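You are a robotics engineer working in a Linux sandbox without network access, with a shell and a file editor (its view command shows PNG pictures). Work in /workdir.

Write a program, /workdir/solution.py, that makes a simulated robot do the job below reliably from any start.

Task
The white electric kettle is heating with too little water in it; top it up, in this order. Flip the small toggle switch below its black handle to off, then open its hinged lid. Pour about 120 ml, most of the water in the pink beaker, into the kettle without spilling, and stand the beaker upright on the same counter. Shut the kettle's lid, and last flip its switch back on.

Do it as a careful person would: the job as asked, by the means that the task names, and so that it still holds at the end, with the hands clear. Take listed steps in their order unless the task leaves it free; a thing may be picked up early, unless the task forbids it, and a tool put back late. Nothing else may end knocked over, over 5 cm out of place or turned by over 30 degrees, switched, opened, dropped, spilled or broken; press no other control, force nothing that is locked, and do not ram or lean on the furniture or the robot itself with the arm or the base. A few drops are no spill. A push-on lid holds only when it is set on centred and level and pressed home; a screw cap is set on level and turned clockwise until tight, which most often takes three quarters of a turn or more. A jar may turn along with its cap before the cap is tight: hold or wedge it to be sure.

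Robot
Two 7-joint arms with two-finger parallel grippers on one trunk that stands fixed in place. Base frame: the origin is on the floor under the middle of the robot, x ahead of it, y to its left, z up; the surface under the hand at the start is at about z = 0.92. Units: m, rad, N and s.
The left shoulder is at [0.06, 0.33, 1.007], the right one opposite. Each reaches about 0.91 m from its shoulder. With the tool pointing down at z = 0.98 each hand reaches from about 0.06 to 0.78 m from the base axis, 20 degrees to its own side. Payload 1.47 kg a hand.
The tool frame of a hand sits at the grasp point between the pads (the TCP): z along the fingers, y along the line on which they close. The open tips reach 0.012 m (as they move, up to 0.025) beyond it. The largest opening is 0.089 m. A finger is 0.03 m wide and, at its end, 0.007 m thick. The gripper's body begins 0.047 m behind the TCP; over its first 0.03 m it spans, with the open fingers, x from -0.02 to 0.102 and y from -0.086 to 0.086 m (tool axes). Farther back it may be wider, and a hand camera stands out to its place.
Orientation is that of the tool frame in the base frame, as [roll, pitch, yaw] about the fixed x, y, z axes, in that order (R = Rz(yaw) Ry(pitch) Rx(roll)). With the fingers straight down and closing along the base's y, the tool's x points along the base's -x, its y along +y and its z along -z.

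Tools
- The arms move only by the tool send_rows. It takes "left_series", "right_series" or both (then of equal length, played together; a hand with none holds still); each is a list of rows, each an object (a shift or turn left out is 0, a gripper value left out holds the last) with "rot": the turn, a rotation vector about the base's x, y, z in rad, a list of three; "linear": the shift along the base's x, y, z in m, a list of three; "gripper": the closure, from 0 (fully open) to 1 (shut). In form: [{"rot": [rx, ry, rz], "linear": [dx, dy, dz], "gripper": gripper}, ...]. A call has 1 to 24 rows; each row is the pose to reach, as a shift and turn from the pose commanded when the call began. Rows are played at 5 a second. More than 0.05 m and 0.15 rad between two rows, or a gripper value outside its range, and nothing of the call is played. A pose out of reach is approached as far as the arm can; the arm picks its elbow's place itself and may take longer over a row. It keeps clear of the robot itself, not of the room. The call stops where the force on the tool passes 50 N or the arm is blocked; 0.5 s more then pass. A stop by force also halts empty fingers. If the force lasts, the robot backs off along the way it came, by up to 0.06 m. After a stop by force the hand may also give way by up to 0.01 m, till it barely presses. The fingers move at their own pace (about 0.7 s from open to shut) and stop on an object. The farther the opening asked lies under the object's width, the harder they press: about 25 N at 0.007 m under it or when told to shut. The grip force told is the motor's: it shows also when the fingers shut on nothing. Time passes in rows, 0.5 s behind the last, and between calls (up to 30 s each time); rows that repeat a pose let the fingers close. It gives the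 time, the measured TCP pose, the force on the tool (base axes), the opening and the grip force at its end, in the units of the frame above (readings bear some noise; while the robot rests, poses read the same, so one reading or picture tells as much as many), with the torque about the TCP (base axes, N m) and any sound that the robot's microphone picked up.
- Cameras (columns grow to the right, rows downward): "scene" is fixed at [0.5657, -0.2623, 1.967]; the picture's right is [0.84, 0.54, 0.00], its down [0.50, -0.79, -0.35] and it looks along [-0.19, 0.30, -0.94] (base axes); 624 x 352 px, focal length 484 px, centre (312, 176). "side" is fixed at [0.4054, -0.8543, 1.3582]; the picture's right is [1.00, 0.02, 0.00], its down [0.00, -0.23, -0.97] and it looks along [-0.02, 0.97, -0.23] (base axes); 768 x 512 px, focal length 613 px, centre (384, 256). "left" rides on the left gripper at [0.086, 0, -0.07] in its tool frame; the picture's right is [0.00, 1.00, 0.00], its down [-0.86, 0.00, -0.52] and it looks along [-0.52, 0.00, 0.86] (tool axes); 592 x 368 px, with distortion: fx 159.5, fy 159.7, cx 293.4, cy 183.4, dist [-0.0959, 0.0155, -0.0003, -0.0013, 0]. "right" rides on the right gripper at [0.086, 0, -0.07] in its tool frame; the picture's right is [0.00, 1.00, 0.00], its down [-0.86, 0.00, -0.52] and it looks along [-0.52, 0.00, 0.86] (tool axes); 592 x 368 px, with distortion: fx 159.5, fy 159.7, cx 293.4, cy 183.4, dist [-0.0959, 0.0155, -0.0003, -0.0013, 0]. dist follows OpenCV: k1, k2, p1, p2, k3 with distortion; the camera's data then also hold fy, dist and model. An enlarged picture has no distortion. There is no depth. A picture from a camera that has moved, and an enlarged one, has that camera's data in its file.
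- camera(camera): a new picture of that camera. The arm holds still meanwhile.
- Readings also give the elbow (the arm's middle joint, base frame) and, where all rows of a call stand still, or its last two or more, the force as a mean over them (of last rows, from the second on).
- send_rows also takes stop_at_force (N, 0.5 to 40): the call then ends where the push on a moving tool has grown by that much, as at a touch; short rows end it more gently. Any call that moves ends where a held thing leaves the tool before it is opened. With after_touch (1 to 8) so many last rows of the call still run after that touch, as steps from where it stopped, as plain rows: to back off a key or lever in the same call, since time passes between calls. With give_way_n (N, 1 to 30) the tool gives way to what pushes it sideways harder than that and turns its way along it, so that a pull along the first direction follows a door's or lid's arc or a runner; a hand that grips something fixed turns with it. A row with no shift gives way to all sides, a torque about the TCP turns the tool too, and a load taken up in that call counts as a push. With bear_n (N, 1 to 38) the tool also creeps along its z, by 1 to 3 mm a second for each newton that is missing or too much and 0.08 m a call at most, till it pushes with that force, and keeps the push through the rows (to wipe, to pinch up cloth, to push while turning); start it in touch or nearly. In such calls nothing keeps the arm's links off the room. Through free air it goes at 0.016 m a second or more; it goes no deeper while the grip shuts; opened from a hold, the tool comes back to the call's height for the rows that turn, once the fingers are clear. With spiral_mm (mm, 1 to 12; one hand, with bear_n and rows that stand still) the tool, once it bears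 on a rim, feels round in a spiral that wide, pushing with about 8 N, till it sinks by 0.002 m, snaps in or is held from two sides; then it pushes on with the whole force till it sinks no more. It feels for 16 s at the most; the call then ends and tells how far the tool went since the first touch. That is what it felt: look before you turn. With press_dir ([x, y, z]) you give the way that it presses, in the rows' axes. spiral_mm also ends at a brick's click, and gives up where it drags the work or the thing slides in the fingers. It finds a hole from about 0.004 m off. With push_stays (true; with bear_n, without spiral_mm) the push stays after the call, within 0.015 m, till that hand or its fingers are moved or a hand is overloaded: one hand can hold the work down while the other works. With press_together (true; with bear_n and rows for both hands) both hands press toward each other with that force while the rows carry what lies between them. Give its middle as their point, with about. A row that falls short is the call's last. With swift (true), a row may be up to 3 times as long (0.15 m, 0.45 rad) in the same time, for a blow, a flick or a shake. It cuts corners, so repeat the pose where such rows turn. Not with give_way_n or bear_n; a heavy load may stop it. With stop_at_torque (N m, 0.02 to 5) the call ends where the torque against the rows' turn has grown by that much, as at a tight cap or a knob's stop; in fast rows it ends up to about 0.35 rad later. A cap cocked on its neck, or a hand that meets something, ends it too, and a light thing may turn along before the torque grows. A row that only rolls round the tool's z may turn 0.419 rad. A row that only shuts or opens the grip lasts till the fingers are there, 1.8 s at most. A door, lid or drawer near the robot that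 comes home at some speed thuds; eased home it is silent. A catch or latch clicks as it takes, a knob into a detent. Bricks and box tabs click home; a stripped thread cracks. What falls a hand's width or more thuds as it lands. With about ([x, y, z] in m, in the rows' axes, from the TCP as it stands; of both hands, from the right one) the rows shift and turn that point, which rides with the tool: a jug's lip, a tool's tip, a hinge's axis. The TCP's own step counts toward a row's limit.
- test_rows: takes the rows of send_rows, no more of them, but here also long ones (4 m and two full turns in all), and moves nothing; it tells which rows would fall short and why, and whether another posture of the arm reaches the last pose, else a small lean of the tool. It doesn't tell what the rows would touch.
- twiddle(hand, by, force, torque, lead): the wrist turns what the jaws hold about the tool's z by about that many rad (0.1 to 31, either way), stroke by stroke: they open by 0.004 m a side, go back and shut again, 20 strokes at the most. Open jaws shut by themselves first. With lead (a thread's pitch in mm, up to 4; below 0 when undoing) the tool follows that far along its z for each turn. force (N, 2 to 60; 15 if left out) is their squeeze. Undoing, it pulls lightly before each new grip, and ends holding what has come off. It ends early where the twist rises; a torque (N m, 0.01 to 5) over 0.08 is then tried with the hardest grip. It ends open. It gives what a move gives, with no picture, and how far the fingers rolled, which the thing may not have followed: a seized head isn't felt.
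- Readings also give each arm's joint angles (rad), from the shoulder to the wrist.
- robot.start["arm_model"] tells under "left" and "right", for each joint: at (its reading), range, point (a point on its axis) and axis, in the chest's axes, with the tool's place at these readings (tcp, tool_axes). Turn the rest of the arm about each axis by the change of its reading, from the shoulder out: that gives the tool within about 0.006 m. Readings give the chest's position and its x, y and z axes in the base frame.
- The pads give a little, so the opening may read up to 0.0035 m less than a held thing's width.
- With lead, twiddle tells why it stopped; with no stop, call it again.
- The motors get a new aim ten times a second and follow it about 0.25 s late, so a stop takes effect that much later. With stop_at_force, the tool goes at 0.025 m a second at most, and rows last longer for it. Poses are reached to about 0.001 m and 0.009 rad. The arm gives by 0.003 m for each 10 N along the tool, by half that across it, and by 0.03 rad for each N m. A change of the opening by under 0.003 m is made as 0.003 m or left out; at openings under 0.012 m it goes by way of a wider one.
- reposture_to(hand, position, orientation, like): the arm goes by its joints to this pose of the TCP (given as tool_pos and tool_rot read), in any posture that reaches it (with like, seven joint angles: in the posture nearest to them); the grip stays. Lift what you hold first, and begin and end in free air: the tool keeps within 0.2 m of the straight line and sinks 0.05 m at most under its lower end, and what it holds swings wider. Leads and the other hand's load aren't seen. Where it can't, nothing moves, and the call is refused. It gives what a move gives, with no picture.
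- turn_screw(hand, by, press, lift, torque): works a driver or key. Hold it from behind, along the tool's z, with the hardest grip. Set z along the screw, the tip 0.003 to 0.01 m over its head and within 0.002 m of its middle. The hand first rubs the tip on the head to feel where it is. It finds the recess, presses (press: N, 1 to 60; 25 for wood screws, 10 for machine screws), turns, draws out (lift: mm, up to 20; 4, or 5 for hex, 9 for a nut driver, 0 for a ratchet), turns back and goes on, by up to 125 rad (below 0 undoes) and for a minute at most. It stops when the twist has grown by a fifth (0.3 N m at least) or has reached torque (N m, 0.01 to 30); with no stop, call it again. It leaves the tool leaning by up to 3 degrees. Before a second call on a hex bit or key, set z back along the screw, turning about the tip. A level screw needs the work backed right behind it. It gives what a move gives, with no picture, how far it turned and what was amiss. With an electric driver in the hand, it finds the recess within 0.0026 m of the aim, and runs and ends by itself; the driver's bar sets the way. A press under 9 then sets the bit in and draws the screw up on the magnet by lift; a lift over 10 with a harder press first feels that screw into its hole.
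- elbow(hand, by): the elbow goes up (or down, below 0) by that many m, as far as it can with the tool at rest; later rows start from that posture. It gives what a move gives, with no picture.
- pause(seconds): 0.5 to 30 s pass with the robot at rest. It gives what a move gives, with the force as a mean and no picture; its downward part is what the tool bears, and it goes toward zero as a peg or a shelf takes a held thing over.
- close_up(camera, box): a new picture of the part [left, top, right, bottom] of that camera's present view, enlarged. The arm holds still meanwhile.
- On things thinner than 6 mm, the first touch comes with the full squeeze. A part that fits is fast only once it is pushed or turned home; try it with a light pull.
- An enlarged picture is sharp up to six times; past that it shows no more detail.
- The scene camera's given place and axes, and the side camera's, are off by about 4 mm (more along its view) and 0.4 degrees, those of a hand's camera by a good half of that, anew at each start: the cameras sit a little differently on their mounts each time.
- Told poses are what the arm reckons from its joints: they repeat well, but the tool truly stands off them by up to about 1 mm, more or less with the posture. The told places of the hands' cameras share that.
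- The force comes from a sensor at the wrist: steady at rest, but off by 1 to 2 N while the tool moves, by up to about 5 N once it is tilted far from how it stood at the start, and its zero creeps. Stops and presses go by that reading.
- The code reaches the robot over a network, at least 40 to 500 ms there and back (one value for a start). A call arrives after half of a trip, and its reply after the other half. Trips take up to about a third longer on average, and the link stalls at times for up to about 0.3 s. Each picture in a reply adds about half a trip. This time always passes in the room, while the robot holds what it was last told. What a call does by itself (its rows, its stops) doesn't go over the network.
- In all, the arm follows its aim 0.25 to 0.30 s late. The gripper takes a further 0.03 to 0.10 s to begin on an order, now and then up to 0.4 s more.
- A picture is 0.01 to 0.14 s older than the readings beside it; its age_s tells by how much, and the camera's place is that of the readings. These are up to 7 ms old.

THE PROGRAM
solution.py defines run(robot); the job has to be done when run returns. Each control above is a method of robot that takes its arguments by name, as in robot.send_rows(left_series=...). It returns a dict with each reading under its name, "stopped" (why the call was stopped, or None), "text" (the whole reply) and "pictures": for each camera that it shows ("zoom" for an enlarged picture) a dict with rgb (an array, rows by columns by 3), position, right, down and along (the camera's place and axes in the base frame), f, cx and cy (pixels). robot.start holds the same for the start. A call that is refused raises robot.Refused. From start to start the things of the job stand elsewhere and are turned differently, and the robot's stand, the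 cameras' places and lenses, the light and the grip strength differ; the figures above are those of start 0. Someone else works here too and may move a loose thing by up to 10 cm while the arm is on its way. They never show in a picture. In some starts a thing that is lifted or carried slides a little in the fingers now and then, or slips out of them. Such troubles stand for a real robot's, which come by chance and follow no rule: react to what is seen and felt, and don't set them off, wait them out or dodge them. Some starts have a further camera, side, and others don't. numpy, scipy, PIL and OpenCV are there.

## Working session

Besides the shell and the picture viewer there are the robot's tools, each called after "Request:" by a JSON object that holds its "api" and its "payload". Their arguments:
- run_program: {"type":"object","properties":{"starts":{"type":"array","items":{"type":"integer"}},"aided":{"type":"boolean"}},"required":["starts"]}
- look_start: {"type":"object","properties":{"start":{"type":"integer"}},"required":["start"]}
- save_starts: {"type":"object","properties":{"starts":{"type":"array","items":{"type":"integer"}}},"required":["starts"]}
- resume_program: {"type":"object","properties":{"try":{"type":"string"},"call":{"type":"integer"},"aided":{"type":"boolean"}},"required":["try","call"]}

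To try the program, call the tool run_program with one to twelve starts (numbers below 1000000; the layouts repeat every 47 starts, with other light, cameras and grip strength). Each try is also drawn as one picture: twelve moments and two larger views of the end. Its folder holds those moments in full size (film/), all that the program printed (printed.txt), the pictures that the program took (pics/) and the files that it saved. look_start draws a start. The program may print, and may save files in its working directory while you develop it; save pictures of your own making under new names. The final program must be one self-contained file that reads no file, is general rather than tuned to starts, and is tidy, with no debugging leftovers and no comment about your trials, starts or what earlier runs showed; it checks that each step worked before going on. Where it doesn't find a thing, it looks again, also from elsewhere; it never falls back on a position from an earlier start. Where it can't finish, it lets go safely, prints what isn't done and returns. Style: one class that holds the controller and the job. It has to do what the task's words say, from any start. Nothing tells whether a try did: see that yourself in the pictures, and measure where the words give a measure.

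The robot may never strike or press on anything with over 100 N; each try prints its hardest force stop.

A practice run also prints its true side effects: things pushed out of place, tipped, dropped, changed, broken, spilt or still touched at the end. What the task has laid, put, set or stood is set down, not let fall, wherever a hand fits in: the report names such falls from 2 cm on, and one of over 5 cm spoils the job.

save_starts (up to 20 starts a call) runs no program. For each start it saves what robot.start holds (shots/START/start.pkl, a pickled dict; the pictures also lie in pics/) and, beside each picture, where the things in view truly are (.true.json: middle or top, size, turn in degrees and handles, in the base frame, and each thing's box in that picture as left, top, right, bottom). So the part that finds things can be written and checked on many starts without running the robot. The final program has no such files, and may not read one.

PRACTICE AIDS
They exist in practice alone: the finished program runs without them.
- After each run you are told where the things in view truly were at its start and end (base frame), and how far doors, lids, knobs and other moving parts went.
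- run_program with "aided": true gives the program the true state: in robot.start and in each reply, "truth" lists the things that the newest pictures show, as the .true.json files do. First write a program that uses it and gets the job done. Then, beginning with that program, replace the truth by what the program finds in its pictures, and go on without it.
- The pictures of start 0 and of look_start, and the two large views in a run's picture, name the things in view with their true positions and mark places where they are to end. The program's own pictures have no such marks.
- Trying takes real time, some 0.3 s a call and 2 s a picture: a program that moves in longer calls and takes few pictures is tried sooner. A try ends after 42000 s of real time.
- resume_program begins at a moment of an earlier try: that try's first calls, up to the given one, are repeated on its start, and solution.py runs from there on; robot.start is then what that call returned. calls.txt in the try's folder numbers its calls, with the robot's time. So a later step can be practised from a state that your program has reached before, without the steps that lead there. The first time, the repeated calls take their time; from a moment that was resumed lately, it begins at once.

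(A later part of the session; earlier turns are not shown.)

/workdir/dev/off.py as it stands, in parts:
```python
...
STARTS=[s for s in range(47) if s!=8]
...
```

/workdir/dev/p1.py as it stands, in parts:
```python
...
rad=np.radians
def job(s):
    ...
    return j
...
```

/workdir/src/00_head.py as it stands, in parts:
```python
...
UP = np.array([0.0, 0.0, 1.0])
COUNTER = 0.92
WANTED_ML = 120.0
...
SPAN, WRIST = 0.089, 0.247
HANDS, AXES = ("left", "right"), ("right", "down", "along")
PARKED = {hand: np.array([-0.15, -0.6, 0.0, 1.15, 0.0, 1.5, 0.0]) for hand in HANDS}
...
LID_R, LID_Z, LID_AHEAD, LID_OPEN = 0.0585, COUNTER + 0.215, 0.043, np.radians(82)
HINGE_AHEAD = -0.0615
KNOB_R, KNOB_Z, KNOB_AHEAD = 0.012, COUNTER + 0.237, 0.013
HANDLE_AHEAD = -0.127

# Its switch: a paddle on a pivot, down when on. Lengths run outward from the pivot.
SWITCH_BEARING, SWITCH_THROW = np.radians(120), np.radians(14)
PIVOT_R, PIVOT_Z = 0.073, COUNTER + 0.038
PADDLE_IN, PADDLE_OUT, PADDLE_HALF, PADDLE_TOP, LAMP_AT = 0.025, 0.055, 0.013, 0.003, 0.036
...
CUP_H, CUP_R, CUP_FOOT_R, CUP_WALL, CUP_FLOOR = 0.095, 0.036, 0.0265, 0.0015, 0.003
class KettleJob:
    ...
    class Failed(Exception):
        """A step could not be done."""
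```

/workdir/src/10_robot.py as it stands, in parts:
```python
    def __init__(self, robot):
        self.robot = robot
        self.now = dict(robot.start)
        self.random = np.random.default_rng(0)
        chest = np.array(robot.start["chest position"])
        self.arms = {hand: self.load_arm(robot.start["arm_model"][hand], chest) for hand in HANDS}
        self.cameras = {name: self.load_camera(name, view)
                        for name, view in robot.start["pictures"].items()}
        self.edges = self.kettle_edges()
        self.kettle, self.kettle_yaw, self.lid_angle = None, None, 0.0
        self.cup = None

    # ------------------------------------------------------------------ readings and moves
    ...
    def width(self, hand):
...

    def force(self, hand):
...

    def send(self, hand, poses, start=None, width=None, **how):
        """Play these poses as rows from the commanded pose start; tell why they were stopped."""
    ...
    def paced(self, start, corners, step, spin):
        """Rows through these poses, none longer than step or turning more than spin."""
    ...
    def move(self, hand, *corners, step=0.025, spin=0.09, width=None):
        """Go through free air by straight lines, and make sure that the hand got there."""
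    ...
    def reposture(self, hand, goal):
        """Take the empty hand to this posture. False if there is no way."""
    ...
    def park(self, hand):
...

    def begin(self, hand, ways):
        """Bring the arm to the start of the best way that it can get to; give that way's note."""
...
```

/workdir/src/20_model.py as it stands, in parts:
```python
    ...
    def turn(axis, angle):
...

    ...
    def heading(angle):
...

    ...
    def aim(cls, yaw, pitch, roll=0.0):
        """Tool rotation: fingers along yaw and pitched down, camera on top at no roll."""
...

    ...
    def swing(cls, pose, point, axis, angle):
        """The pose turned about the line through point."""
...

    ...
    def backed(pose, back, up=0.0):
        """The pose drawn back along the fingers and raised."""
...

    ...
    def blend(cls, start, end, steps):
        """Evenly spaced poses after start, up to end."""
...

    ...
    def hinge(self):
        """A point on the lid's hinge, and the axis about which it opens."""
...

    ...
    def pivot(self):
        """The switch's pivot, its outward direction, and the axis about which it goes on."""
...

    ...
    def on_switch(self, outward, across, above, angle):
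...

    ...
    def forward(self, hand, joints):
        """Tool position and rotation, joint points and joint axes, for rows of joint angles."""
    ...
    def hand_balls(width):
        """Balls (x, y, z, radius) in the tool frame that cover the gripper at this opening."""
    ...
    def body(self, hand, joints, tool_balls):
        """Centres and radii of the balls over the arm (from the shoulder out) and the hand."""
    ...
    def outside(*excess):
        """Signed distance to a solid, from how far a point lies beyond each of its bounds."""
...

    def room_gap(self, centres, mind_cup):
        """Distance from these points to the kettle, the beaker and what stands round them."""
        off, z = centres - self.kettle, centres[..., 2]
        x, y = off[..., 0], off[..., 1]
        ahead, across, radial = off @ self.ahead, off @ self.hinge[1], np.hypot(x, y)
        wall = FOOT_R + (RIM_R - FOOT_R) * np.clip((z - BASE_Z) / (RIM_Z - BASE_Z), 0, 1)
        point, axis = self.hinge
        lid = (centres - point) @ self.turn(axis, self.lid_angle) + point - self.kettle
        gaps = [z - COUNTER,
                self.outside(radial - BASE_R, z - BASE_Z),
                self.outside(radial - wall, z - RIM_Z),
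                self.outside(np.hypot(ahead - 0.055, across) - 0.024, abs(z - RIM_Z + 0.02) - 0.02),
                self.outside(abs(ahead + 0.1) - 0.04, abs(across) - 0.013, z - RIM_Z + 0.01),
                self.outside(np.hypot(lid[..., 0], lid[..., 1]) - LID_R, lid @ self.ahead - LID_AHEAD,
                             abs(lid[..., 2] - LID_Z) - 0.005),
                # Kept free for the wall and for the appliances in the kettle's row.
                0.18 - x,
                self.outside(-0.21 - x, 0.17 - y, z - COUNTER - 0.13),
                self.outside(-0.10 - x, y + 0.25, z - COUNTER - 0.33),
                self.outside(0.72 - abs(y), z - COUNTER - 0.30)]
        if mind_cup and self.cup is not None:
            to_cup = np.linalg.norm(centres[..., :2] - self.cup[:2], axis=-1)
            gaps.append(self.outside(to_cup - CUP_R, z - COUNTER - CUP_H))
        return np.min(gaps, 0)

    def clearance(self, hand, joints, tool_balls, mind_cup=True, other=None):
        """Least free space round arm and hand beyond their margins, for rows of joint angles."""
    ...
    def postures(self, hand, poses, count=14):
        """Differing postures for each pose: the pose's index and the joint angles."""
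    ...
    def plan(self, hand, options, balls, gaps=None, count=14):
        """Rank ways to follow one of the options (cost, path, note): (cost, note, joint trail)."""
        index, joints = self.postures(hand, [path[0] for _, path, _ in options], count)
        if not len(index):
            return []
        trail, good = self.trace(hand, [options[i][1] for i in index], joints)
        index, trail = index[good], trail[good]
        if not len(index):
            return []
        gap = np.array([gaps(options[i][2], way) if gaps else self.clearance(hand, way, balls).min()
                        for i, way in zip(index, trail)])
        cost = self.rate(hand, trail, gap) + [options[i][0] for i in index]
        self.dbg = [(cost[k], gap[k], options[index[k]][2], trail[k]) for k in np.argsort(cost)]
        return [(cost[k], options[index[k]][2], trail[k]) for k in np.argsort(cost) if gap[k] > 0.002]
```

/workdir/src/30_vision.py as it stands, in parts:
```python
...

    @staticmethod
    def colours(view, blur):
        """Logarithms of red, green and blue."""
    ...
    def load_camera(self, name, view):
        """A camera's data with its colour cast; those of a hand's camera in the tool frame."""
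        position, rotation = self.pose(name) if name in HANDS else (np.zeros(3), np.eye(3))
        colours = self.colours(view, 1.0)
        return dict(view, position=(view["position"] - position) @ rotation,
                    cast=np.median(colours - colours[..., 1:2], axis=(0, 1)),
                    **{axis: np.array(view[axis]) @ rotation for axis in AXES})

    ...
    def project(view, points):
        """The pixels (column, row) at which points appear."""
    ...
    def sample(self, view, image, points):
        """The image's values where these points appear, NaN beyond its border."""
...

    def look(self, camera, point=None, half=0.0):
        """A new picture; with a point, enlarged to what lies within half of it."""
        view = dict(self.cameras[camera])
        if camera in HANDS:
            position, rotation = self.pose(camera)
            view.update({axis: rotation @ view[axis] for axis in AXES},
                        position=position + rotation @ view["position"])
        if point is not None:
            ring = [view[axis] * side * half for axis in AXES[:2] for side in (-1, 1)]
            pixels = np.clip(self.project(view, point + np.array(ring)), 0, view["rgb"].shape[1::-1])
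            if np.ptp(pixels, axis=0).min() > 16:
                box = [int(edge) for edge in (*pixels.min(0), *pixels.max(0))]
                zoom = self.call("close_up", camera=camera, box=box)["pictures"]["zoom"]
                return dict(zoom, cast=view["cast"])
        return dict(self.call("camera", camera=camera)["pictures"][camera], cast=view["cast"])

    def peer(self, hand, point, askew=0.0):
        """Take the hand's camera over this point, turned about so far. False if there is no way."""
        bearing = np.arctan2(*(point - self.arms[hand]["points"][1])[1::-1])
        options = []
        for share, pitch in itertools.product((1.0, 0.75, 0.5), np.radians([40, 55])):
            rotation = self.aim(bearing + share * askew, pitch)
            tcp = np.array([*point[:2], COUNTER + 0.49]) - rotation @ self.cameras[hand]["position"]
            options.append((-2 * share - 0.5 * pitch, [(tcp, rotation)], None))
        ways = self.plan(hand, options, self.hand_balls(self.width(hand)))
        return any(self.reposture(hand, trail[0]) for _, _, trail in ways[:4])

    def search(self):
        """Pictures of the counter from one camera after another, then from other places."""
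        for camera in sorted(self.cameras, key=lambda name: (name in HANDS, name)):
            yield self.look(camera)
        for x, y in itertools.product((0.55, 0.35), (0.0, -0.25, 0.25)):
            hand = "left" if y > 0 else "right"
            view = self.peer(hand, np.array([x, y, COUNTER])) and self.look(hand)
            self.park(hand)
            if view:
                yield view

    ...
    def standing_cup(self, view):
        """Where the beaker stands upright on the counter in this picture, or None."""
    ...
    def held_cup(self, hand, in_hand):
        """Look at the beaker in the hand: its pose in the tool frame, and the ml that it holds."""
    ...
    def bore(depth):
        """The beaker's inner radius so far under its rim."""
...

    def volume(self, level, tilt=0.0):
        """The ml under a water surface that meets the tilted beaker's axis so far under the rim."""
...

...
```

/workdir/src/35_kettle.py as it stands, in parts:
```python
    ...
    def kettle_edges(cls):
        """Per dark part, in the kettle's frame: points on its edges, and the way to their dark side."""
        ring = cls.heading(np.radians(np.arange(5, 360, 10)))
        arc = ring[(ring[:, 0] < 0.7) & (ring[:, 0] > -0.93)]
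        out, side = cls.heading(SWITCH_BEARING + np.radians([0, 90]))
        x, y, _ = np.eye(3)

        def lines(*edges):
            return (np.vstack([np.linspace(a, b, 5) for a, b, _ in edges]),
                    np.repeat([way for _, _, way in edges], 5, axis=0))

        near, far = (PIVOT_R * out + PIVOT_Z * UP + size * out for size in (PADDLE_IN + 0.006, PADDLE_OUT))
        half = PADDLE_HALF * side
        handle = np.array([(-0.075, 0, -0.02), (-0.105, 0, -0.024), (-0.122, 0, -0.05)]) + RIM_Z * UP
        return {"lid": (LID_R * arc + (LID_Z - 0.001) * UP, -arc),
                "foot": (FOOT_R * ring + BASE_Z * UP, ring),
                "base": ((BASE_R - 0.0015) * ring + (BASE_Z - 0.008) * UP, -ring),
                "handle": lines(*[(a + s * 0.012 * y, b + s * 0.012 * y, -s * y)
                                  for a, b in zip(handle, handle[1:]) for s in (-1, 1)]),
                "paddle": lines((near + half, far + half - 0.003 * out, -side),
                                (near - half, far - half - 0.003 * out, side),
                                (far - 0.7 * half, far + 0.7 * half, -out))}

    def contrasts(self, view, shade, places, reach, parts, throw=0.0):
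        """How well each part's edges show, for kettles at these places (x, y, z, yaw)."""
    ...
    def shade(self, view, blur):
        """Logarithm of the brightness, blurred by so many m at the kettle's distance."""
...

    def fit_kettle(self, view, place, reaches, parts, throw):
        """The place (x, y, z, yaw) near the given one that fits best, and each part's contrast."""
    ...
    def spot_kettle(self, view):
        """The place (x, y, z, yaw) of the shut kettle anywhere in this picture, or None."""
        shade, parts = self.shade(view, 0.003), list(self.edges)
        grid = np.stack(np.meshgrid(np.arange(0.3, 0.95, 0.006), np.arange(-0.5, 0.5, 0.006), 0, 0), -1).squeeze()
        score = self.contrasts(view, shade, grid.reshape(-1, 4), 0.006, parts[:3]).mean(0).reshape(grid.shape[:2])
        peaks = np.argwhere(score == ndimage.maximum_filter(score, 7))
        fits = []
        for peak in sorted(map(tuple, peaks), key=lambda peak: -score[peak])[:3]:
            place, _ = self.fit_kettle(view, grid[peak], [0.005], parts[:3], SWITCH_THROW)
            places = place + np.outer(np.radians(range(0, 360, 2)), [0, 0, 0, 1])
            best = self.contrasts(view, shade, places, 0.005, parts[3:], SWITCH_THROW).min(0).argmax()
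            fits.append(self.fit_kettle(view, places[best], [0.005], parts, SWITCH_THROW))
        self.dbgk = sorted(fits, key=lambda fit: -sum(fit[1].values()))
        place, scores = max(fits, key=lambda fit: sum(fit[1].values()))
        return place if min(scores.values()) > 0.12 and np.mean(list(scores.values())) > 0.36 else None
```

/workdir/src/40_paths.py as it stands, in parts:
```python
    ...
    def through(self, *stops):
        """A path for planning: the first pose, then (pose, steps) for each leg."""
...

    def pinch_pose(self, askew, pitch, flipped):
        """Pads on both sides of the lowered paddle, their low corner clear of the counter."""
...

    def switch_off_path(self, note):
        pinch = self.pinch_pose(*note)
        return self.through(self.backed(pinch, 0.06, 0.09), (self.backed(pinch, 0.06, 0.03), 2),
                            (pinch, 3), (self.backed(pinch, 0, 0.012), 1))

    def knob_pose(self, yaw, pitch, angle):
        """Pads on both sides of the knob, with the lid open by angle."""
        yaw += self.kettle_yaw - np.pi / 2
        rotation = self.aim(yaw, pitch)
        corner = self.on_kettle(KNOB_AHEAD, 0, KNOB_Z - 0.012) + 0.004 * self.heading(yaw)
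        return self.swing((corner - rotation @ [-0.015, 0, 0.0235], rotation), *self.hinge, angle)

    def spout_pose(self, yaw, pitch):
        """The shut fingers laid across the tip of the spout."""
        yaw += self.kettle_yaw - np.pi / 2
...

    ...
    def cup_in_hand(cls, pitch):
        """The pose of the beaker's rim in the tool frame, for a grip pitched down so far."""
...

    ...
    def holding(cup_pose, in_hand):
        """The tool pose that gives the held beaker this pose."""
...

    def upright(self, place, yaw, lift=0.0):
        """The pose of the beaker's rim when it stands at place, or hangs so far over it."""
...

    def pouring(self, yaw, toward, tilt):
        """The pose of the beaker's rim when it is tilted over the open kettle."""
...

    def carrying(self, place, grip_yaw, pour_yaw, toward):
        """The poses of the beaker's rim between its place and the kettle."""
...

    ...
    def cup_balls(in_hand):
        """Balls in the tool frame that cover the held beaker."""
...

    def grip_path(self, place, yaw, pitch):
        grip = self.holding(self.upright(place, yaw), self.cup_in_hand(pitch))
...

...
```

```bash
cd /workdir; python - <<'E'
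import re
def edit(f,*pairs):
    s=open(f).read()
    for a,b in pairs:
        assert a in s,(f,a)
        s=s.replace(a,b,1)
    open(f,'w').write(s)
def cut(f,a,b,new):
    s=open(f).read(); i=s.index(a); k=s.index(b,i) if b else len(s)
    open(f,'w').write(s[:i]+new+s[k:])

edit('src/00_head.py',('''        """A step could not be done."""
''','''        """A step could not be done."""

    class Dropped(Failed):
        """The beaker has left the fingers."""
'''))
edit('src/10_robot.py',('''        self.cup = None
''','''        self.lit, self.cup, self.overview = None, None, None
        self.holder, self.in_hand, self.contents, self.poured = None, None, 0.0, 0.0
'''))
edit('src/20_model.py',
('''        off, z = centres - self.kettle, centres[..., 2]
''','''        if self.kettle is None:
            return centres[..., 2] - COUNTER - 0.25
        off, z = centres - self.kettle, centres[..., 2]
'''),
('''        """Rank ways to follow one of the options (cost, path, note): (cost, note, joint trail)."""
        index, joints = self.postures(hand, [path[0] for _, path, _ in options], count)
''','''        """Rank ways to follow one of the options (cost, path, note): (cost, note, joint trail).

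        So many postures are tried for each option; with count 0, only the present one.
        """
        index, joints = np.arange(len(options)), np.tile(self.joints(hand), (len(options), 1))
        if count and options:
            index, joints = self.postures(hand, [path[0] for _, path, _ in options], count)
'''))
edit('src/30_vision.py',
('''                    cast=np.median(colours - colours[..., 1:2], axis=(0, 1)),
''','''                    cast=np.median(colours - colours[..., 1:2], axis=(0, 1)), offset=np.zeros(3),
'''))
cut('src/30_vision.py','    def look(self','    def search(self','''    def look(self, camera, point=None, half=0.0):
        """A new picture; with a point, enlarged to what lies within half of it."""
        lens = self.cameras[camera]
        position, rotation = self.pose(camera) if camera in HANDS else (np.zeros(3), np.eye(3))
        view = dict(lens, position=position + rotation @ lens["position"],
                    **{axis: rotation @ lens[axis] for axis in AXES})
        pixels = np.zeros((1, 2))
        if point is not None:
            ring = [view[axis] * side * half for axis in AXES[:2] for side in (-1, 1)]
            pixels = np.clip(self.project(view, point + np.array(ring)), 0, view["rgb"].shape[1::-1])
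        if np.ptp(pixels, axis=0).min() > 16:
            box = [int(edge) for edge in (*pixels.min(0), *pixels.max(0))]
            view = self.call("close_up", camera=camera, box=box)["pictures"]["zoom"]
        else:
            view = self.call("camera", camera=camera)["pictures"][camera]
        return dict(view, cast=lens["cast"], position=view["position"] + rotation @ lens["offset"])

    def peer(self, hand, point, yaw=0.0):
        """Take the hand's camera over this point, facing about so. False if there is no way."""
        bearing = np.arctan2(*(point - self.arms[hand]["points"][1])[1::-1])
        askew = (yaw - bearing + np.pi) % (2 * np.pi) - np.pi
        options = []
        for share, pitch in itertools.product((1.0, 0.75, 0.5, 0.0), np.radians([40, 55])):
            rotation = self.aim(bearing + share * askew, pitch)
            tcp = np.array([*point[:2], COUNTER + 0.50]) - rotation @ self.cameras[hand]["position"]
            options.append(((1 - share) * abs(askew) - pitch, [(tcp, rotation)], None))
        ways = self.plan(hand, options, self.hand_balls(self.width(hand)))
        return any(self.reposture(hand, trail[0]) for _, _, trail in ways[:4])

''')
edit('src/35_kettle.py',
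('''        return {"lid": (LID_R * arc + (LID_Z - 0.001) * UP, -arc),
''','''        lid, hinge = LID_R * arc + (LID_Z - 0.001) * UP, HINGE_AHEAD * x + LID_Z * UP
        front, lifted = arc[:, 0] > -0.6, cls.turn(-y, LID_OPEN)
        return {"lid": (lid, -arc),
                "open lid": (hinge + (lid[front] - hinge) @ lifted.T, -arc[front] @ lifted.T),
'''),
('shade, parts = self.shade(view, 0.003), list(self.edges)','shade, parts = self.shade(view, 0.003), SHUT_PARTS'))
edit('src/00_head.py',('''HANDLE_AHEAD = -0.127
''','''SHUT_PARTS = ["lid", "foot", "base", "handle", "paddle"]
'''))
open('src/35_kettle.py','a').write('''    def read_kettle(self, view):
        """From close above: the kettle's place, the lid's angle and whether the lamp is lit, or None."""
        lower = ["foot", "base", "paddle"]
        start = np.array([*self.kettle, self.kettle_yaw])
        place, _ = self.fit_kettle(view, start, [0.008, 0.004], lower + ["handle"], SWITCH_THROW / 2)
        along, across = np.meshgrid(*[np.linspace(-0.008, 0.008, 17)] * 2)
        out, side = self.heading(place[3] + SWITCH_BEARING + np.radians([0, 90]))
        lamp = (place[:3] + PIVOT_Z * UP + np.multiply.outer(PIVOT_R + LAMP_AT + along, out)
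                + np.multiply.outer(across, side))
        glow = self.sample(view, self.colours(view, 1.0)[..., 2], lamp)
        lit = np.max(glow) - np.median(glow) > 0.55 and np.max(glow) > np.log(170)
        throw = SWITCH_THROW * lit
        stands = self.contrasts(view, self.shade(view, 0.002), place[None], 0.005, ["open lid"])[0, 0]
        parts = lower if stands > 0.2 else SHUT_PARTS
        place, scores = self.fit_kettle(view, place, [0.004, 0.002], parts, throw)
        print("DBG read", np.round(place, 4), np.round(list(scores.values()), 2), "stands", round(stands, 2),
              "glow", round(np.exp(np.max(glow))), round(np.max(glow) - np.median(glow), 2))
        return (place, LID_OPEN * (stands > 0.2), lit) if min(scores.values()) > 0.25 else None

    def view_kettle(self, hand, bearing, askew):
        """Read the kettle from over its side at this bearing from the spout."""
        out = self.heading(self.kettle_yaw + bearing)
        if not self.peer(hand, self.kettle + 0.115 * out, self.kettle_yaw + bearing + np.pi + askew):
            return None
        return self.read_kettle(self.look(hand, self.kettle + 0.025 * out + (COUNTER + 0.14) * UP, 0.135))

    def measure_kettle(self):
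        """Work out the kettle's place, and how each hand's camera sits, from four views."""
        rows, seen, yaws = [3 * np.eye(8)[2:] / 10], [np.zeros(6)], []
        for i, hand in enumerate(HANDS):
            for askew in np.radians([-50, 50]):
                reading = self.view_kettle(hand, SWITCH_BEARING, askew)
                if reading:
                    place, _, self.lit = reading
                    row = np.eye(3, 8) * [1, 1, 0, 0, 0, 0, 0, 0]
                    row[:, 2 + 3 * i:5 + 3 * i] = -self.pose(hand)[1]
                    rows, seen, yaws = rows + [row], seen + [place[:3]], yaws + [place[3]]
            self.park(hand)
        if len(yaws) < 2:
            return False
        found = np.linalg.lstsq(np.vstack(rows), np.concatenate(seen), rcond=None)[0]
        self.kettle, self.kettle_yaw = np.append(found[:2], 0), np.mean(yaws)
        self.cameras["left"]["offset"], self.cameras["right"]["offset"] = found[2:5], found[5:]
        print("DBG measured", found.round(4), np.degrees(self.kettle_yaw))
        return True

    def find_kettle(self):
        for view in self.search():
            place = self.spot_kettle(view)
            if place is not None:
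                self.kettle, self.kettle_yaw = place[:3] * (1 - UP), place[3]
                if self.measure_kettle():
                    return
                self.kettle = None
        raise self.Failed("the kettle is not to be seen")

    def inspect(self):
        """See anew where the kettle stands and how its lid and switch are; leave both arms parked."""
        self.park("right")
        for bearing, hand in itertools.product(np.radians([65, 85]), HANDS):
            reading = self.view_kettle(hand, bearing, 0.0)
            self.park(hand)
            if reading:
                place, self.lid_angle, self.lit = reading
                self.kettle, self.kettle_yaw = place[:3] * (1 - UP), place[3]
                return
        raise self.Failed("the kettle is not seen standing on its base")

''')
s=open('src/30_vision.py').read()
s+='''    def find_cup(self):
        """Look for the beaker with both arms out of the way."""
        for view in self.search():
            place = self.standing_cup(view)
            if place is not None:
                self.cup = place
                return
        raise self.Failed("the beaker is not seen standing on the counter")

    def cup_stays(self, hand):
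        """Look without moving whether the beaker is still about where it was."""
        for camera in sorted(self.cameras, key=lambda name: name != hand):
            place = self.standing_cup(self.look(camera))
            if place is not None:
                return np.linalg.norm(place - self.cup) < 0.025
        return True

    def free_places(self, wish):
        """Places on bare counter before the appliances and well off the switch, nearest to wish first."""
        view, cell = self.overview, 0.005
        steps = np.meshgrid(np.arange(-0.45, -0.05, cell), np.arange(-0.55, 0.2, cell), COUNTER)
        grid = self.kettle + np.stack(steps, -1).squeeze()
        colours = self.colours(view, 1.0)
        colours[..., ::2] -= colours[..., 1:2]
        seen = np.stack([self.sample(view, plane, grid) for plane in np.moveaxis(colours, -1, 0)], -1)
        top = np.nanmedian(seen[np.linalg.norm((grid - self.kettle)[..., :2], axis=-1) < 0.3], axis=0)
        bare = (abs(seen - top) < [0.1, 0.5, 0.1]).all(-1)
        if view["cup"] is not None:
            for height in np.linspace(0, CUP_H, 4):
                share = height / (view["position"][2] - COUNTER)
                behind = grid + share * (view["position"] - grid) - view["cup"]
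                bare |= np.linalg.norm(behind[..., :2], axis=-1) < CUP_R + 0.012
        room = cell * ndimage.distance_transform_edt(~ndimage.binary_opening(~bare, np.ones((3, 3))))
        self.dbgr = room
        to_switch = np.linalg.norm((grid - self.on_switch(PADDLE_OUT, 0, 0, 0))[..., :2], axis=-1)
        good = (room > 0.065) & (to_switch > 0.2) & (abs(self.kettle[0] - 0.26 - grid[..., 0]) < 0.045)
        places = []
        for place in sorted(grid[good] * (1 - UP), key=lambda place: np.linalg.norm(place - wish)):
            if all(np.linalg.norm(place - other) > 0.04 for other in places):
                places.append(place)
        return places[:4]

'''
open('src/30_vision.py','w').write(s)
cut('src/40_paths.py','    def switch_off_path','    def knob_pose','''    def switch_path(self, note, on):
        """The way to the paddle, and on to where it is flipped."""
        low = self.pinch_pose(*note)
        high = self.swing(low, *self.pivot[::2], -SWITCH_THROW)
        first, last = (high, low) if on else (low, high)
        return self.through(self.backed(first, 0.06, 0.09), (self.backed(first, 0.06, 0.03), 2), (first, 3),
                            (last, 1), (self.backed(last, 0.06, 0.03), 3), (self.backed(last, 0.06, 0.09), 2))

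''')
edit('src/40_paths.py',('''    def spout_pose(''','''    def lid_path(self, yaw, pitch):
        """The way to the knob of the shut lid, along its arc and off it, and the lid's angles on it."""
        angles = np.linspace(0, LID_OPEN, 11)
        arc = [self.knob_pose(yaw, pitch, angle) for angle in angles]
        off = arc[-1][0] - 0.06 * self.hinge[1] - 0.025 * self.ahead + 0.03 * UP, arc[-1][1]
        path = [self.backed(arc[0], 0.06, 0.07), self.backed(arc[0], 0.06, 0.02), *arc, off]
        return path, [0, 0, *angles, LID_OPEN]

    def spout_pose('''))
cut('src/40_paths.py','    def carrying','    @staticmethod\n    def cup_balls','''    def waiting(self, yaw):
        """The pose of the beaker's rim beside the kettle, high enough to pass over it."""
        beside = self.kettle + 0.07 * self.ahead - 0.15 * self.hinge[1]
        return self.upright(beside, yaw, self.pouring(yaw, 0, 0)[0][2] - COUNTER - CUP_H)

''')
cut('src/40_paths.py','    def grip_path',None,'''    def grip_path(self, yaw, pitch):
        grip = self.holding(self.upright(self.cup, yaw), self.cup_in_hand(pitch))
        return [self.backed(grip, 0.07, 0.09), self.backed(grip, 0.07, 0.01), grip]

    def held_path(self, start, in_hand, *legs):
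        """The tool's path on from start that takes the beaker's rim by these legs (pose, steps)."""
        return self.through(start, *[(self.holding(pose, in_hand), steps) for pose, steps in legs])[1:]

    def pour_options(self, start, yaw, in_hand):
        """The ways from the beaker's place through the pour: (cost, path, note)."""
        for pour_yaw, toward in itertools.product(np.radians([-165, -150, -135]) + self.kettle_yaw,
                                                  np.radians([-45, -60, -75])):
            legs = [(self.upright(self.cup, yaw, 0.16), 3), (self.waiting(pour_yaw), 7),
                    (self.pouring(pour_yaw, toward, 0.0), 4)]
            legs += [(self.pouring(pour_yaw, toward, tilt), 1) for tilt in np.radians(range(8, 89, 8))]
            yield max(0.0, -1.1 - toward), self.held_path(start, in_hand, *legs), (pour_yaw, toward)

    def put_options(self, start, places, in_hand):
        """The ways from start to stand the beaker at one of the places: (cost, path, note)."""
        shoulder = self.arms[self.holder]["points"][1]
        rim, turned = start[0] + start[1] @ in_hand[0], start[1] @ in_hand[1]
        raised = np.array([*rim[:2], max(rim[2], COUNTER + CUP_H + 0.12)]), turned
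        for (rank, place), askew in itertools.product(enumerate(places), np.radians([-25, 0, 25, 45])):
            yaw = np.arctan2(*(place - shoulder)[1::-1]) + askew * np.sign(shoulder[1])
            path = self.held_path(start, in_hand, (raised, 3), (self.upright(place, yaw, 0.12), 7),
                                  (self.upright(place, yaw, 0.01), 3))
            yield 0.3 * rank, path + [self.backed(path[-1], 0.07, 0.01), self.backed(path[-1], 0.07, 0.09)], (place, yaw)

''')
E
cat > src/50_job.py <<'E'
    # ------------------------------------------------------------------ the switch

    def switch_ways(self, on):
        """The hand that gets at the paddle best, and its ways there."""
        stances = [(pitch, False) for pitch in np.radians([30, 38])] + [(np.radians(80), True)]
        notes = [(askew, *stance) for askew in np.radians([-42, -28, -14, 0, 14, 28]) for stance in stances]
        options = [(0.5 * abs(note[0]) + 0.3 * note[2], self.switch_path(note, on), note) for note in notes]
        balls = self.hand_balls(0.045)

        def ways_of(hand):
            def gap(_, trail):  # more room is kept from the beaker than from the fixed things
                (_, _), (tool, radii) = self.body(hand, trail, balls)
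                to_cup = self.outside(np.linalg.norm((tool - self.cup)[..., :2], axis=-1) - CUP_R,
                                      tool[..., 2] - COUNTER - CUP_H)
                return min(self.clearance(hand, trail, balls).min() - 0.003, (to_cup - radii).min() - 0.02)
            return self.plan(hand, options, balls, gap, count=8)

        return min(((hand, ways_of(hand)) for hand in HANDS), key=lambda found: found[1][0][0] if found[1] else 99)

    def flip(self, on):
        """Pinch the paddle and turn it about its pivot, until the lamp shows that it is flipped."""
        beyond = np.radians(2)
        for _ in range(6):
            if self.lit == on:
                return
            self.find_cup()
            hand, ways = self.switch_ways(on)
            if not ways:
                self.shift_cup()
                continue
            path = self.switch_path(self.begin(hand, ways), on)
            if not self.cup_stays(hand):
                self.park(hand)
                continue
            self.move(hand, path[2], width=0.045)
            if self.feel_to(hand, path[5]) and self.pinch(hand, 2 * PADDLE_HALF):
                start, angle = self.pose(hand), (SWITCH_THROW + beyond) * (1 if on else -1)
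                rows = [self.swing(start, *self.pivot[::2], angle * share) for share in np.linspace(0.1, 1, 10)]
                self.send(hand, rows, stop_at_force=35)
                self.show(hand, "flipped")
                self.grip(hand, 0.045)
                beyond += np.radians(3)
            self.move(hand, path[-3], step=0.012, width=0.045)
            self.move(hand, path[-1])
            self.park(hand)
            self.inspect()
        if self.lit != on:
            raise self.Failed("the switch does not flip")

    def feel_to(self, hand, pose):
        """Go slowly to the pose; False if the hand met something on the way."""
        stopped = self.send(hand, self.paced(self.pose(hand), [pose], 0.005, 0.05), stop_at_force=7)
        self.show(hand, "felt")
        return not stopped and np.linalg.norm(self.pose(hand)[0] - pose[0]) < 0.005

    def pinch(self, hand, width):
        """Close the fingers, centring them on what is between; tell whether it is about so wide."""
        self.grip(hand, width - 0.011, give_way_n=4)
        self.show(hand, "pinched")
        return abs(self.width(hand) - width) < 0.005

    # ------------------------------------------------------------------ the lid

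    def to_knob(self, shutting):
        """Bring the right hand's open fingers round the knob; give the lid's path from there, or None."""
        order = -1 if shutting else 1
        options = [(abs(yaw - 0.17), self.lid_path(yaw, pitch)[0][::order], (yaw, pitch))
                   for yaw, pitch in itertools.product(np.radians([0, 10, 20]), np.radians([25, 35]))]
        balls = self.hand_balls(0.045)

        def gap(note, trail):
            gaps, now = [], self.lid_angle
            for self.lid_angle, joints in zip(self.lid_path(*note)[1][::order], trail):
                gaps.append(self.clearance("right", joints[None], balls[balls[:, 2] < -0.03])[0])
            self.lid_angle = now
            return min(gaps)

        self.grip("right", 0.045)
        path = self.lid_path(*self.begin("right", self.plan("right", options, balls, gap)))[0][::order]
        self.move("right", path[0 if shutting else 1])
        return path, self.feel_to("right", path[1 if shutting else 2])

    def over_spout(self):
        """Bring the left hand's shut fingers just over the tip of the spout; give their pose on it."""
        options = []
        for yaw, pitch in itertools.product(np.radians([-35, -45, -55]), np.radians([20, 30])):
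            pose = self.spout_pose(yaw, pitch)
            options.append((0, [self.backed(pose, 0.05, 0.07), self.backed(pose, 0.05, 0.02), pose], pose))
        balls = self.hand_balls(0.0)
        self.grip("left", 0.0)
        pose = self.begin("left", self.plan("left", options, balls[balls[:, 2] < -0.03]))
        self.move("left", self.backed(pose, 0.05, 0.02), self.backed(pose, 0, 0.008), step=0.012)
        return pose

    def swing_lid(self, grip, first, last, step, **how):
        """Turn the held knob about the hinge between these angles from the pose grip."""
        angles = np.linspace(first, last, 1 + int(np.ceil(abs(last - first) / step)))
        start, *rows = [self.swing(grip, *self.hinge, angle) for angle in angles]
        stopped = self.send("right", rows, start, **how)
        self.show("right", "swung")
        return not stopped and abs(self.width("right") - 2 * KNOB_R) < 0.005

    def open_lid(self):
        """The left hand holds the kettle down while the right one pulls the lid out of its catch."""
        for push in 18, 26, 34:
            if self.lid_angle:
                return
            path, there = self.to_knob(shutting=False)
            free = False
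            if there:
                spout = self.over_spout()
                self.send("left", [self.pose("left")] * 12, bear_n=push, press_dir=[0, 0, -1], push_stays=True)
                self.show("left", "bears")
                if self.force("left")[2] > 0.6 * push and self.pinch("right", 2 * KNOB_R):
                    grip, idle = self.pose("right"), self.force("right")
                    self.kettle += grip[1][:, 1] * (1 - UP) * ((grip[0] - path[2][0]) @ grip[1][:, 1])
                    free = (self.swing_lid(grip, 0, 0.4, 0.025, stop_at_force=min(push + 5, 38))
                            and np.linalg.norm(self.force("right") - idle) < 9)
                    if not free:
                        self.move("right", grip, step=0.004)
                        self.grip("right", 0.045)
                self.move("left", self.backed(self.pose("left"), 0, 0.018), step=0.006)
                self.move("left", self.backed(spout, 0.08, 0.05))
            if free:
                self.lid_angle = LID_OPEN
                self.swing_lid(grip, 0.4, LID_OPEN - 0.03, 0.07)
                self.grip("right", 0.045)
                self.move("right", path[-1], step=0.012)
            else:
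                self.move("right", path[1], path[0], step=0.012, width=0.045)
            self.inspect()
        if not self.lid_angle:
            raise self.Failed("the lid does not open")

    def shut_lid(self):
        """Lead the lid down by its knob and press it home."""
        for pushes in (10, 18, 28), (22, 34), (38,):
            if not self.lid_angle:
                return
            path, there = self.to_knob(shutting=True)
            if there and self.pinch("right", 2 * KNOB_R):
                self.swing_lid(self.pose("right"), 0, 0.04 - LID_OPEN, 0.06)
                self.lid_angle = 0.0
                for push in pushes:
                    self.send("right", [self.pose("right")] * 8, bear_n=push, press_dir=[0, 0, -1])
                    self.show("right", "pressed")
                    print(self.now["text"][-300:], path[-3][0])
                    if "click" in self.now["text"]:
                        break
                self.grip("right", 0.045)
                self.move("right", path[-2], path[-1], step=0.012)
            else:
                self.move("right", path[0], step=0.012, width=0.045)
            self.inspect()
        if self.lid_angle:
            raise self.Failed("the lid does not stay shut")

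    # ------------------------------------------------------------------ the beaker

    def held_gap(self, hand, trail, in_hand):
        """Least free space along a trail with the beaker in the hand."""
        place, self.cup = self.cup, None
        balls = self.cup_balls(in_hand)
        over_counter = self.forward(hand, trail)[0][:, 2] > COUNTER + 0.11
        gaps = [self.clearance(hand, trail, self.hand_balls(SPAN if not over_counter.all() else 0.066)),
                self.clearance(hand, trail[over_counter], balls)]
        self.cup = place
        return min(gap.min(initial=1) for gap in gaps)

    def grip_ways(self, hand, onward):
        """Ways to grip the beaker from which one of onward(start, yaw, in_hand) can be followed."""
        shoulder = self.arms[hand]["points"][1]
        bearing = np.arctan2(*(self.cup - shoulder)[1::-1])
        options = []
        for askew, pitch in itertools.product(np.radians([-20, 0, 20, 40]), np.radians([25, 30])):
            yaw = bearing + askew * np.sign(shoulder[1])
            path = self.grip_path(yaw, pitch)
            options += [(cost, path + rest, (yaw, pitch, note))
                        for cost, rest, note in onward(path[-1], yaw, self.cup_in_hand(pitch))]

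        def gap(note, trail):
            return min(self.clearance(hand, trail[:3], self.hand_balls(SPAN), mind_cup=False).min(),
                       self.held_gap(hand, trail[3:], self.cup_in_hand(note[1])))

        return self.plan(hand, options, None, gap, count=6)

    def take_cup(self, hand, ways):
        """Close in on the beaker, looking at each stop, and lift it. Give the way's note, or None."""
        self.grip(hand, SPAN)
        yaw, pitch, note = self.begin(hand, ways)
        planned = self.cup
        for stop in 1, 2, None:
            place = self.standing_cup(self.look(hand, self.upright(self.cup, 0)[0] - 0.02 * UP, 0.065))
            if place is None or np.linalg.norm(place - (planned if stop else self.cup)) > (0.03 if stop else 0.008):
                self.move(hand, *self.grip_path(yaw, pitch)[{1: 0, 2: 1, None: 1}[stop]::-1], step=0.015)
                self.park(hand)
                return None
            self.cup = place
            self.move(hand, self.grip_path(yaw, pitch)[stop or 2], step=0.012)
        self.holder, self.in_hand = hand, self.cup_in_hand(pitch)
        if not self.pinch(hand, 0.068):
            raise self.Dropped("the beaker is not between the fingers")
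        self.carry(self.upright(self.cup, yaw, 0.04), step=0.008)
        self.check_cup()
        return yaw, note

    def check_grip(self):
        if self.width(self.holder) < 0.061:
            raise self.Dropped("the beaker slipped out of the fingers")

    def check_cup(self):
        """See how the beaker sits in the hand, and how much it holds."""
        self.check_grip()
        self.in_hand, self.contents = self.held_cup(self.holder, self.in_hand)
        print("DBG held", self.in_hand[0].round(4), self.in_hand[1][:, 2].round(3), self.contents, self.dbgm)

    def carry(self, *poses, step=0.02):
        """Take the rim of the held beaker through these poses."""
        try:
            self.move(self.holder, *[self.holding(pose, self.in_hand) for pose in poses], step=step, spin=0.07)
        finally:
            self.check_grip()

    def put_cup(self, places):
        """Stand the held beaker at one of these places, and draw the hand off."""
        hand, start = self.holder, self.pose(self.holder)
        ways = self.plan(hand, list(self.put_options(start, places, self.in_hand)), None,
                         lambda _, trail: self.held_gap(hand, trail[:-2], self.in_hand), count=0)
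        if not ways:
            raise self.Failed("there is no way to a free place for the beaker")
        place, yaw = ways[0][1]
        rim, turned = start[0] + start[1] @ self.in_hand[0], start[1] @ self.in_hand[1]
        self.carry((np.array([*rim[:2], max(rim[2], COUNTER + CUP_H + 0.12)]), turned),
                   self.upright(place, yaw, 0.12), self.upright(place, yaw, 0.04))
        self.check_cup()
        self.carry(self.upright(place, yaw, 0.007), step=0.008)
        low = self.holding(self.upright(place, yaw, -0.006), self.in_hand)
        self.send(hand, self.blend(self.pose(hand), low, 14), stop_at_force=3.5)
        self.show(hand, "stood")
        self.release()

    def release(self):
        hand, self.holder, self.in_hand, self.cup = self.holder, None, None, None
        self.grip(hand, SPAN)
        pose = self.pose(hand)
        self.move(hand, self.backed(pose, 0.07, 0.01), self.backed(pose, 0.07, 0.09), step=0.012)
        self.park(hand)
        self.find_cup()

    def shift_cup(self):
        """Stand the beaker where it is off the switch and within the left hand's reach."""
        places = self.free_places(self.kettle)
        found = []
        for self.holder in HANDS:
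            ways = self.grip_ways(self.holder, lambda start, _, in_hand: self.put_options(start, places[:2], in_hand))
            found += [(ways[0][0], self.holder, ways)] if ways else []
        self.holder = None
        if not found:
            raise self.Failed("the beaker can't be moved out of the way")
        try:
            if self.take_cup(*min(found)[1:]):
                self.put_cup(places)
        except self.Dropped:
            self.release()

    # ------------------------------------------------------------------ the water

    def tilt_for(self, kept):
        """The tilt at which so many ml stay in the beaker."""
        def excess(tilt):
            return self.volume(self.bore(0) * np.tan(tilt) - BRIM / np.cos(tilt), tilt) - kept
        most = np.radians(88)
        return brentq(excess, 0.1, most) if excess(most) < 0 else most

    def pour(self, yaw, toward, tilt):
        """Tilt the beaker over the kettle in one brisk go, let it run, and right it again."""
        tilts = np.linspace(0, tilt, 1 + int(np.ceil(tilt / POUR_STEP)))
        tilts = [*tilts[1:], *[tilt] * POUR_HOLD, *np.linspace(tilt, 0, 13)[1:]]
        stopped = self.send(self.holder, [self.holding(self.pouring(yaw, toward, tilt), self.in_hand) for tilt in tilts])
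        self.show(self.holder, "poured")
        if stopped:
            self.carry(self.pouring(yaw, toward, 0.0), step=0.01)

    def top_up(self):
        """Pour the wanted amount, going by the level in the beaker, and stand the beaker back."""
        home = None
        for _ in range(6):
            self.find_cup()
            home = self.cup if home is None else home
            ways = self.grip_ways("left", self.pour_options)
            if not ways:
                self.shift_cup()
                continue
            try:
                taken = self.take_cup("left", ways)
                if not taken:
                    continue
                yaw, (pour_yaw, toward) = taken
                print("DBG pour", np.degrees([yaw, pour_yaw, toward]), self.dbg[0][:2])
                self.carry(self.upright(self.cup, yaw, 0.16), self.waiting(pour_yaw))
                self.check_cup()
                self.carry(self.waiting(pour_yaw), self.pouring(pour_yaw, toward, 0.0))
                self.check_cup()
                for _ in range(3):
                    if self.poured > WANTED_ML - 10 or self.contents < 5:
                        break
                    before = self.contents
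                    self.carry(self.pouring(pour_yaw, toward, 0.0))
                    self.pour(pour_yaw, toward, self.tilt_for(before - WANTED_ML + self.poured))
                    self.check_cup()
                    self.poured += before - self.contents
                    print("DBG poured", before, self.contents, self.poured)
                self.carry(self.waiting(pour_yaw))
                self.put_cup(self.free_places(home) + [home])
            except self.Dropped:
                self.release()
            if self.poured > WANTED_ML - 10:
                return
        raise self.Failed(f"only {self.poured:.0f} ml are poured")

    # ------------------------------------------------------------------ the job

    def survey(self):
        for hand in HANDS:
            self.park(hand)
        self.find_kettle()
        self.overview = self.look("scene")
        self.overview["cup"] = self.standing_cup(self.overview)

    def let_go(self):
        """After a failure: stand the beaker down, open the fingers and draw the hands off."""
        def draw_off(hand):
            if hand != self.holder and abs(self.joints(hand) - PARKED[hand]).max() > 0.4:
                self.grip(hand, max(self.width(hand), 0.045) if self.width(hand) > 0.003 else 0.0)
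                self.move(hand, self.backed(self.pose(hand), 0.06, 0.05), step=0.01)
                self.park(hand)

        steps = [lambda: self.holder and self.put_cup(self.free_places(self.cup) + [self.cup])]
        for step in steps + [lambda hand=hand: draw_off(hand) for hand in HANDS]:
            try:
                step()
            except (self.Failed, self.robot.Refused) as why:
                print(f"While letting go: {why}")

    def work(self):
        steps = [("find the kettle", self.survey),
                 ("switch the kettle off", lambda: self.flip(on=False)),
                 ("open its lid", self.open_lid),
                 ("pour the water in and stand the beaker down", self.top_up),
                 ("shut the lid", self.shut_lid),
                 ("switch the kettle on", lambda: self.flip(on=True))]
        for done, (_, step) in enumerate(steps):
            try:
                step()
            except (self.Failed, self.robot.Refused) as why:
                self.let_go()
                print(f"Stopped because {why}. Not done: {'; '.join(name for name, _ in steps[done:])}.")
                return
        print(f"Done: {self.poured:.0f} ml poured.")

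E
cat >> src/00_head.py.tmp <<'E'
E
rm src/00_head.py.tmp
sed -i 's/^WANTED_ML = 120.0/WANTED_ML = 120.0\nBRIM, POUR_STEP, POUR_HOLD = 0.003, np.radians(3), 8/' src/00_head.py
cat > dev/d1.py <<'E'

class Dev(KettleJob):
    def __init__(s,robot):
        super().__init__(robot); s.T={}; s.note(robot.start); s.n=0; np.set_printoptions(suppress=True,linewidth=200)
    def note(s,o):
        for t in o.get('truth') or []: s.T[t['name']]=t
    def call(s,c,**k):
        s.n+=1; o=super().call(c,**k); s.note(o)
        if o.get('stopped'): print(s.n,'STOP',c,o['stopped'])
        return o
    def show(s,h,tag=''):
        r=s.now; k=s.T.get('electric kettle'); x=''
        if k: x=f"K {k['centre'][:2]} {k['yaw']} {k['tilt']} lid {s.T['electric kettle lid']['now']} sw {s.T['electric kettle switch']['now']} cup {s.T['pink plastic beaker']['centre']} {s.T['pink plastic beaker']['tilt']}"
        print(s.n,h[0],tag,'t',r['time_s'],r[h+'_tool_pos'],'F',r[h+'_wrist_force'],'w',r[h+'_width'],r[h+'_grasp_force'],x)
def run(robot): Dev(robot).work()
E
cat src/*.py dev/d1.py > solution.py; python -c "import ast;ast.parse(open('solution.py').read())"; wc -l solution.py
cat > dev/v6.py <<'E'
import sys; sys.path.insert(0,'dev')
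from p1 import *
from ortho import load
import cv2; np.set_printoptions(suppress=True,linewidth=200); ims=[]
for s in STARTS:
    j=job(s); j.overview=dict(j.now['pictures']['scene'],cast=j.cameras['scene']['cast']); j.overview['cup']=j.cup
    P=j.free_places(j.cup); Q=j.free_places(j.kettle); ims.append(np.uint8(np.clip(j.dbgr*2000+(j.dbgr>0)*40,0,255)))
    t=time.time(); h,w=j.switch_ways(False); t1=time.time()-t; j.lid_angle=rad(82); t=time.time(); g=j.grip_ways('left',j.pour_options)
    print(s,(j.cup-j.kettle)[:2].round(2),len(P),(P[0]-j.kettle)[:2].round(2) if P else None,(Q[0]-j.kettle)[:2].round(2) if Q else None,'sw',h,(round(w[0][0],2),np.degrees(w[0][1][:2]).round()) if w else None,'pour',(round(g[0][0],2),np.degrees([*g[0][1][:2],*g[0][1][2]]).round()) if g else None,round(t1,1),round(time.time()-t,1))
ims+=[ims[0]*0]*2
cv2.imwrite('dev/m.png',np.vstack([np.hstack(ims[i:i+16]) for i in range(0,48,16)]))
E
python dev/v6.py
```

```text
1262 solution.py
0 [-0.3  -0.29] 4 [-0.3  -0.29] [-0.22 -0.23] sw left (np.float64(0.76), array([ 0., 38.])) pour (np.float64(0.8), array([-81.,  25., -75., -45.])) 0.2 1.1
1 [-0.17 -0.15] 4 [-0.23 -0.22] [-0.22 -0.23] sw left None pour (np.float64(0.8), array([-60.,  25., -75., -45.])) 0.2 1.1
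2 [-0.21 -0.23] 4 [-0.22 -0.23] [-0.22 -0.23] sw left (np.float64(0.76), array([ 0., 38.])) pour (np.float64(0.8), array([-72.,  25., -75., -45.])) 0.3 1.2
3 [-0.18 -0.22] 4 [-0.22 -0.23] [-0.22 -0.23] sw left (np.float64(1.46), array([-14.,  38.])) pour (np.float64(0.8), array([-65.,  25., -75., -45.])) 0.3 1.3
4 [-0.2  -0.23] 4 [-0.22 -0.23] [-0.22 -0.23] sw left (np.float64(0.76), array([ 0., 38.])) pour (np.float64(0.8), array([-68.,  25., -75., -45.])) 0.2 1.0
5 [-0.3  -0.38] 4 [-0.3  -0.37] [-0.22 -0.23] sw left (np.float64(0.76), array([ 0., 38.])) pour (np.float64(0.77), array([-83.,  25., -75., -45.])) 0.3 1.1
6 [-0.25 -0.24] 4 [-0.25 -0.23] [-0.22 -0.23] sw left (np.float64(0.76), array([ 0., 38.])) pour (np.float64(1.05), array([-12.,  30., -75., -60.])) 0.3 1.1
7 [-0.34 -0.19] 4 [-0.3  -0.18] [-0.22 -0.23] sw left (np.float64(1.16), array([ 0., 30.])) pour (np.float64(1.2), array([-20.,  30., -75., -60.])) 0.3 0.6
9 [-0.21 -0.27] 4 [-0.22 -0.27] [-0.22 -0.23] sw left (np.float64(0.76), array([ 0., 38.])) pour (np.float64(0.78), array([-48.,  25., -75., -60.])) 0.2 1.0
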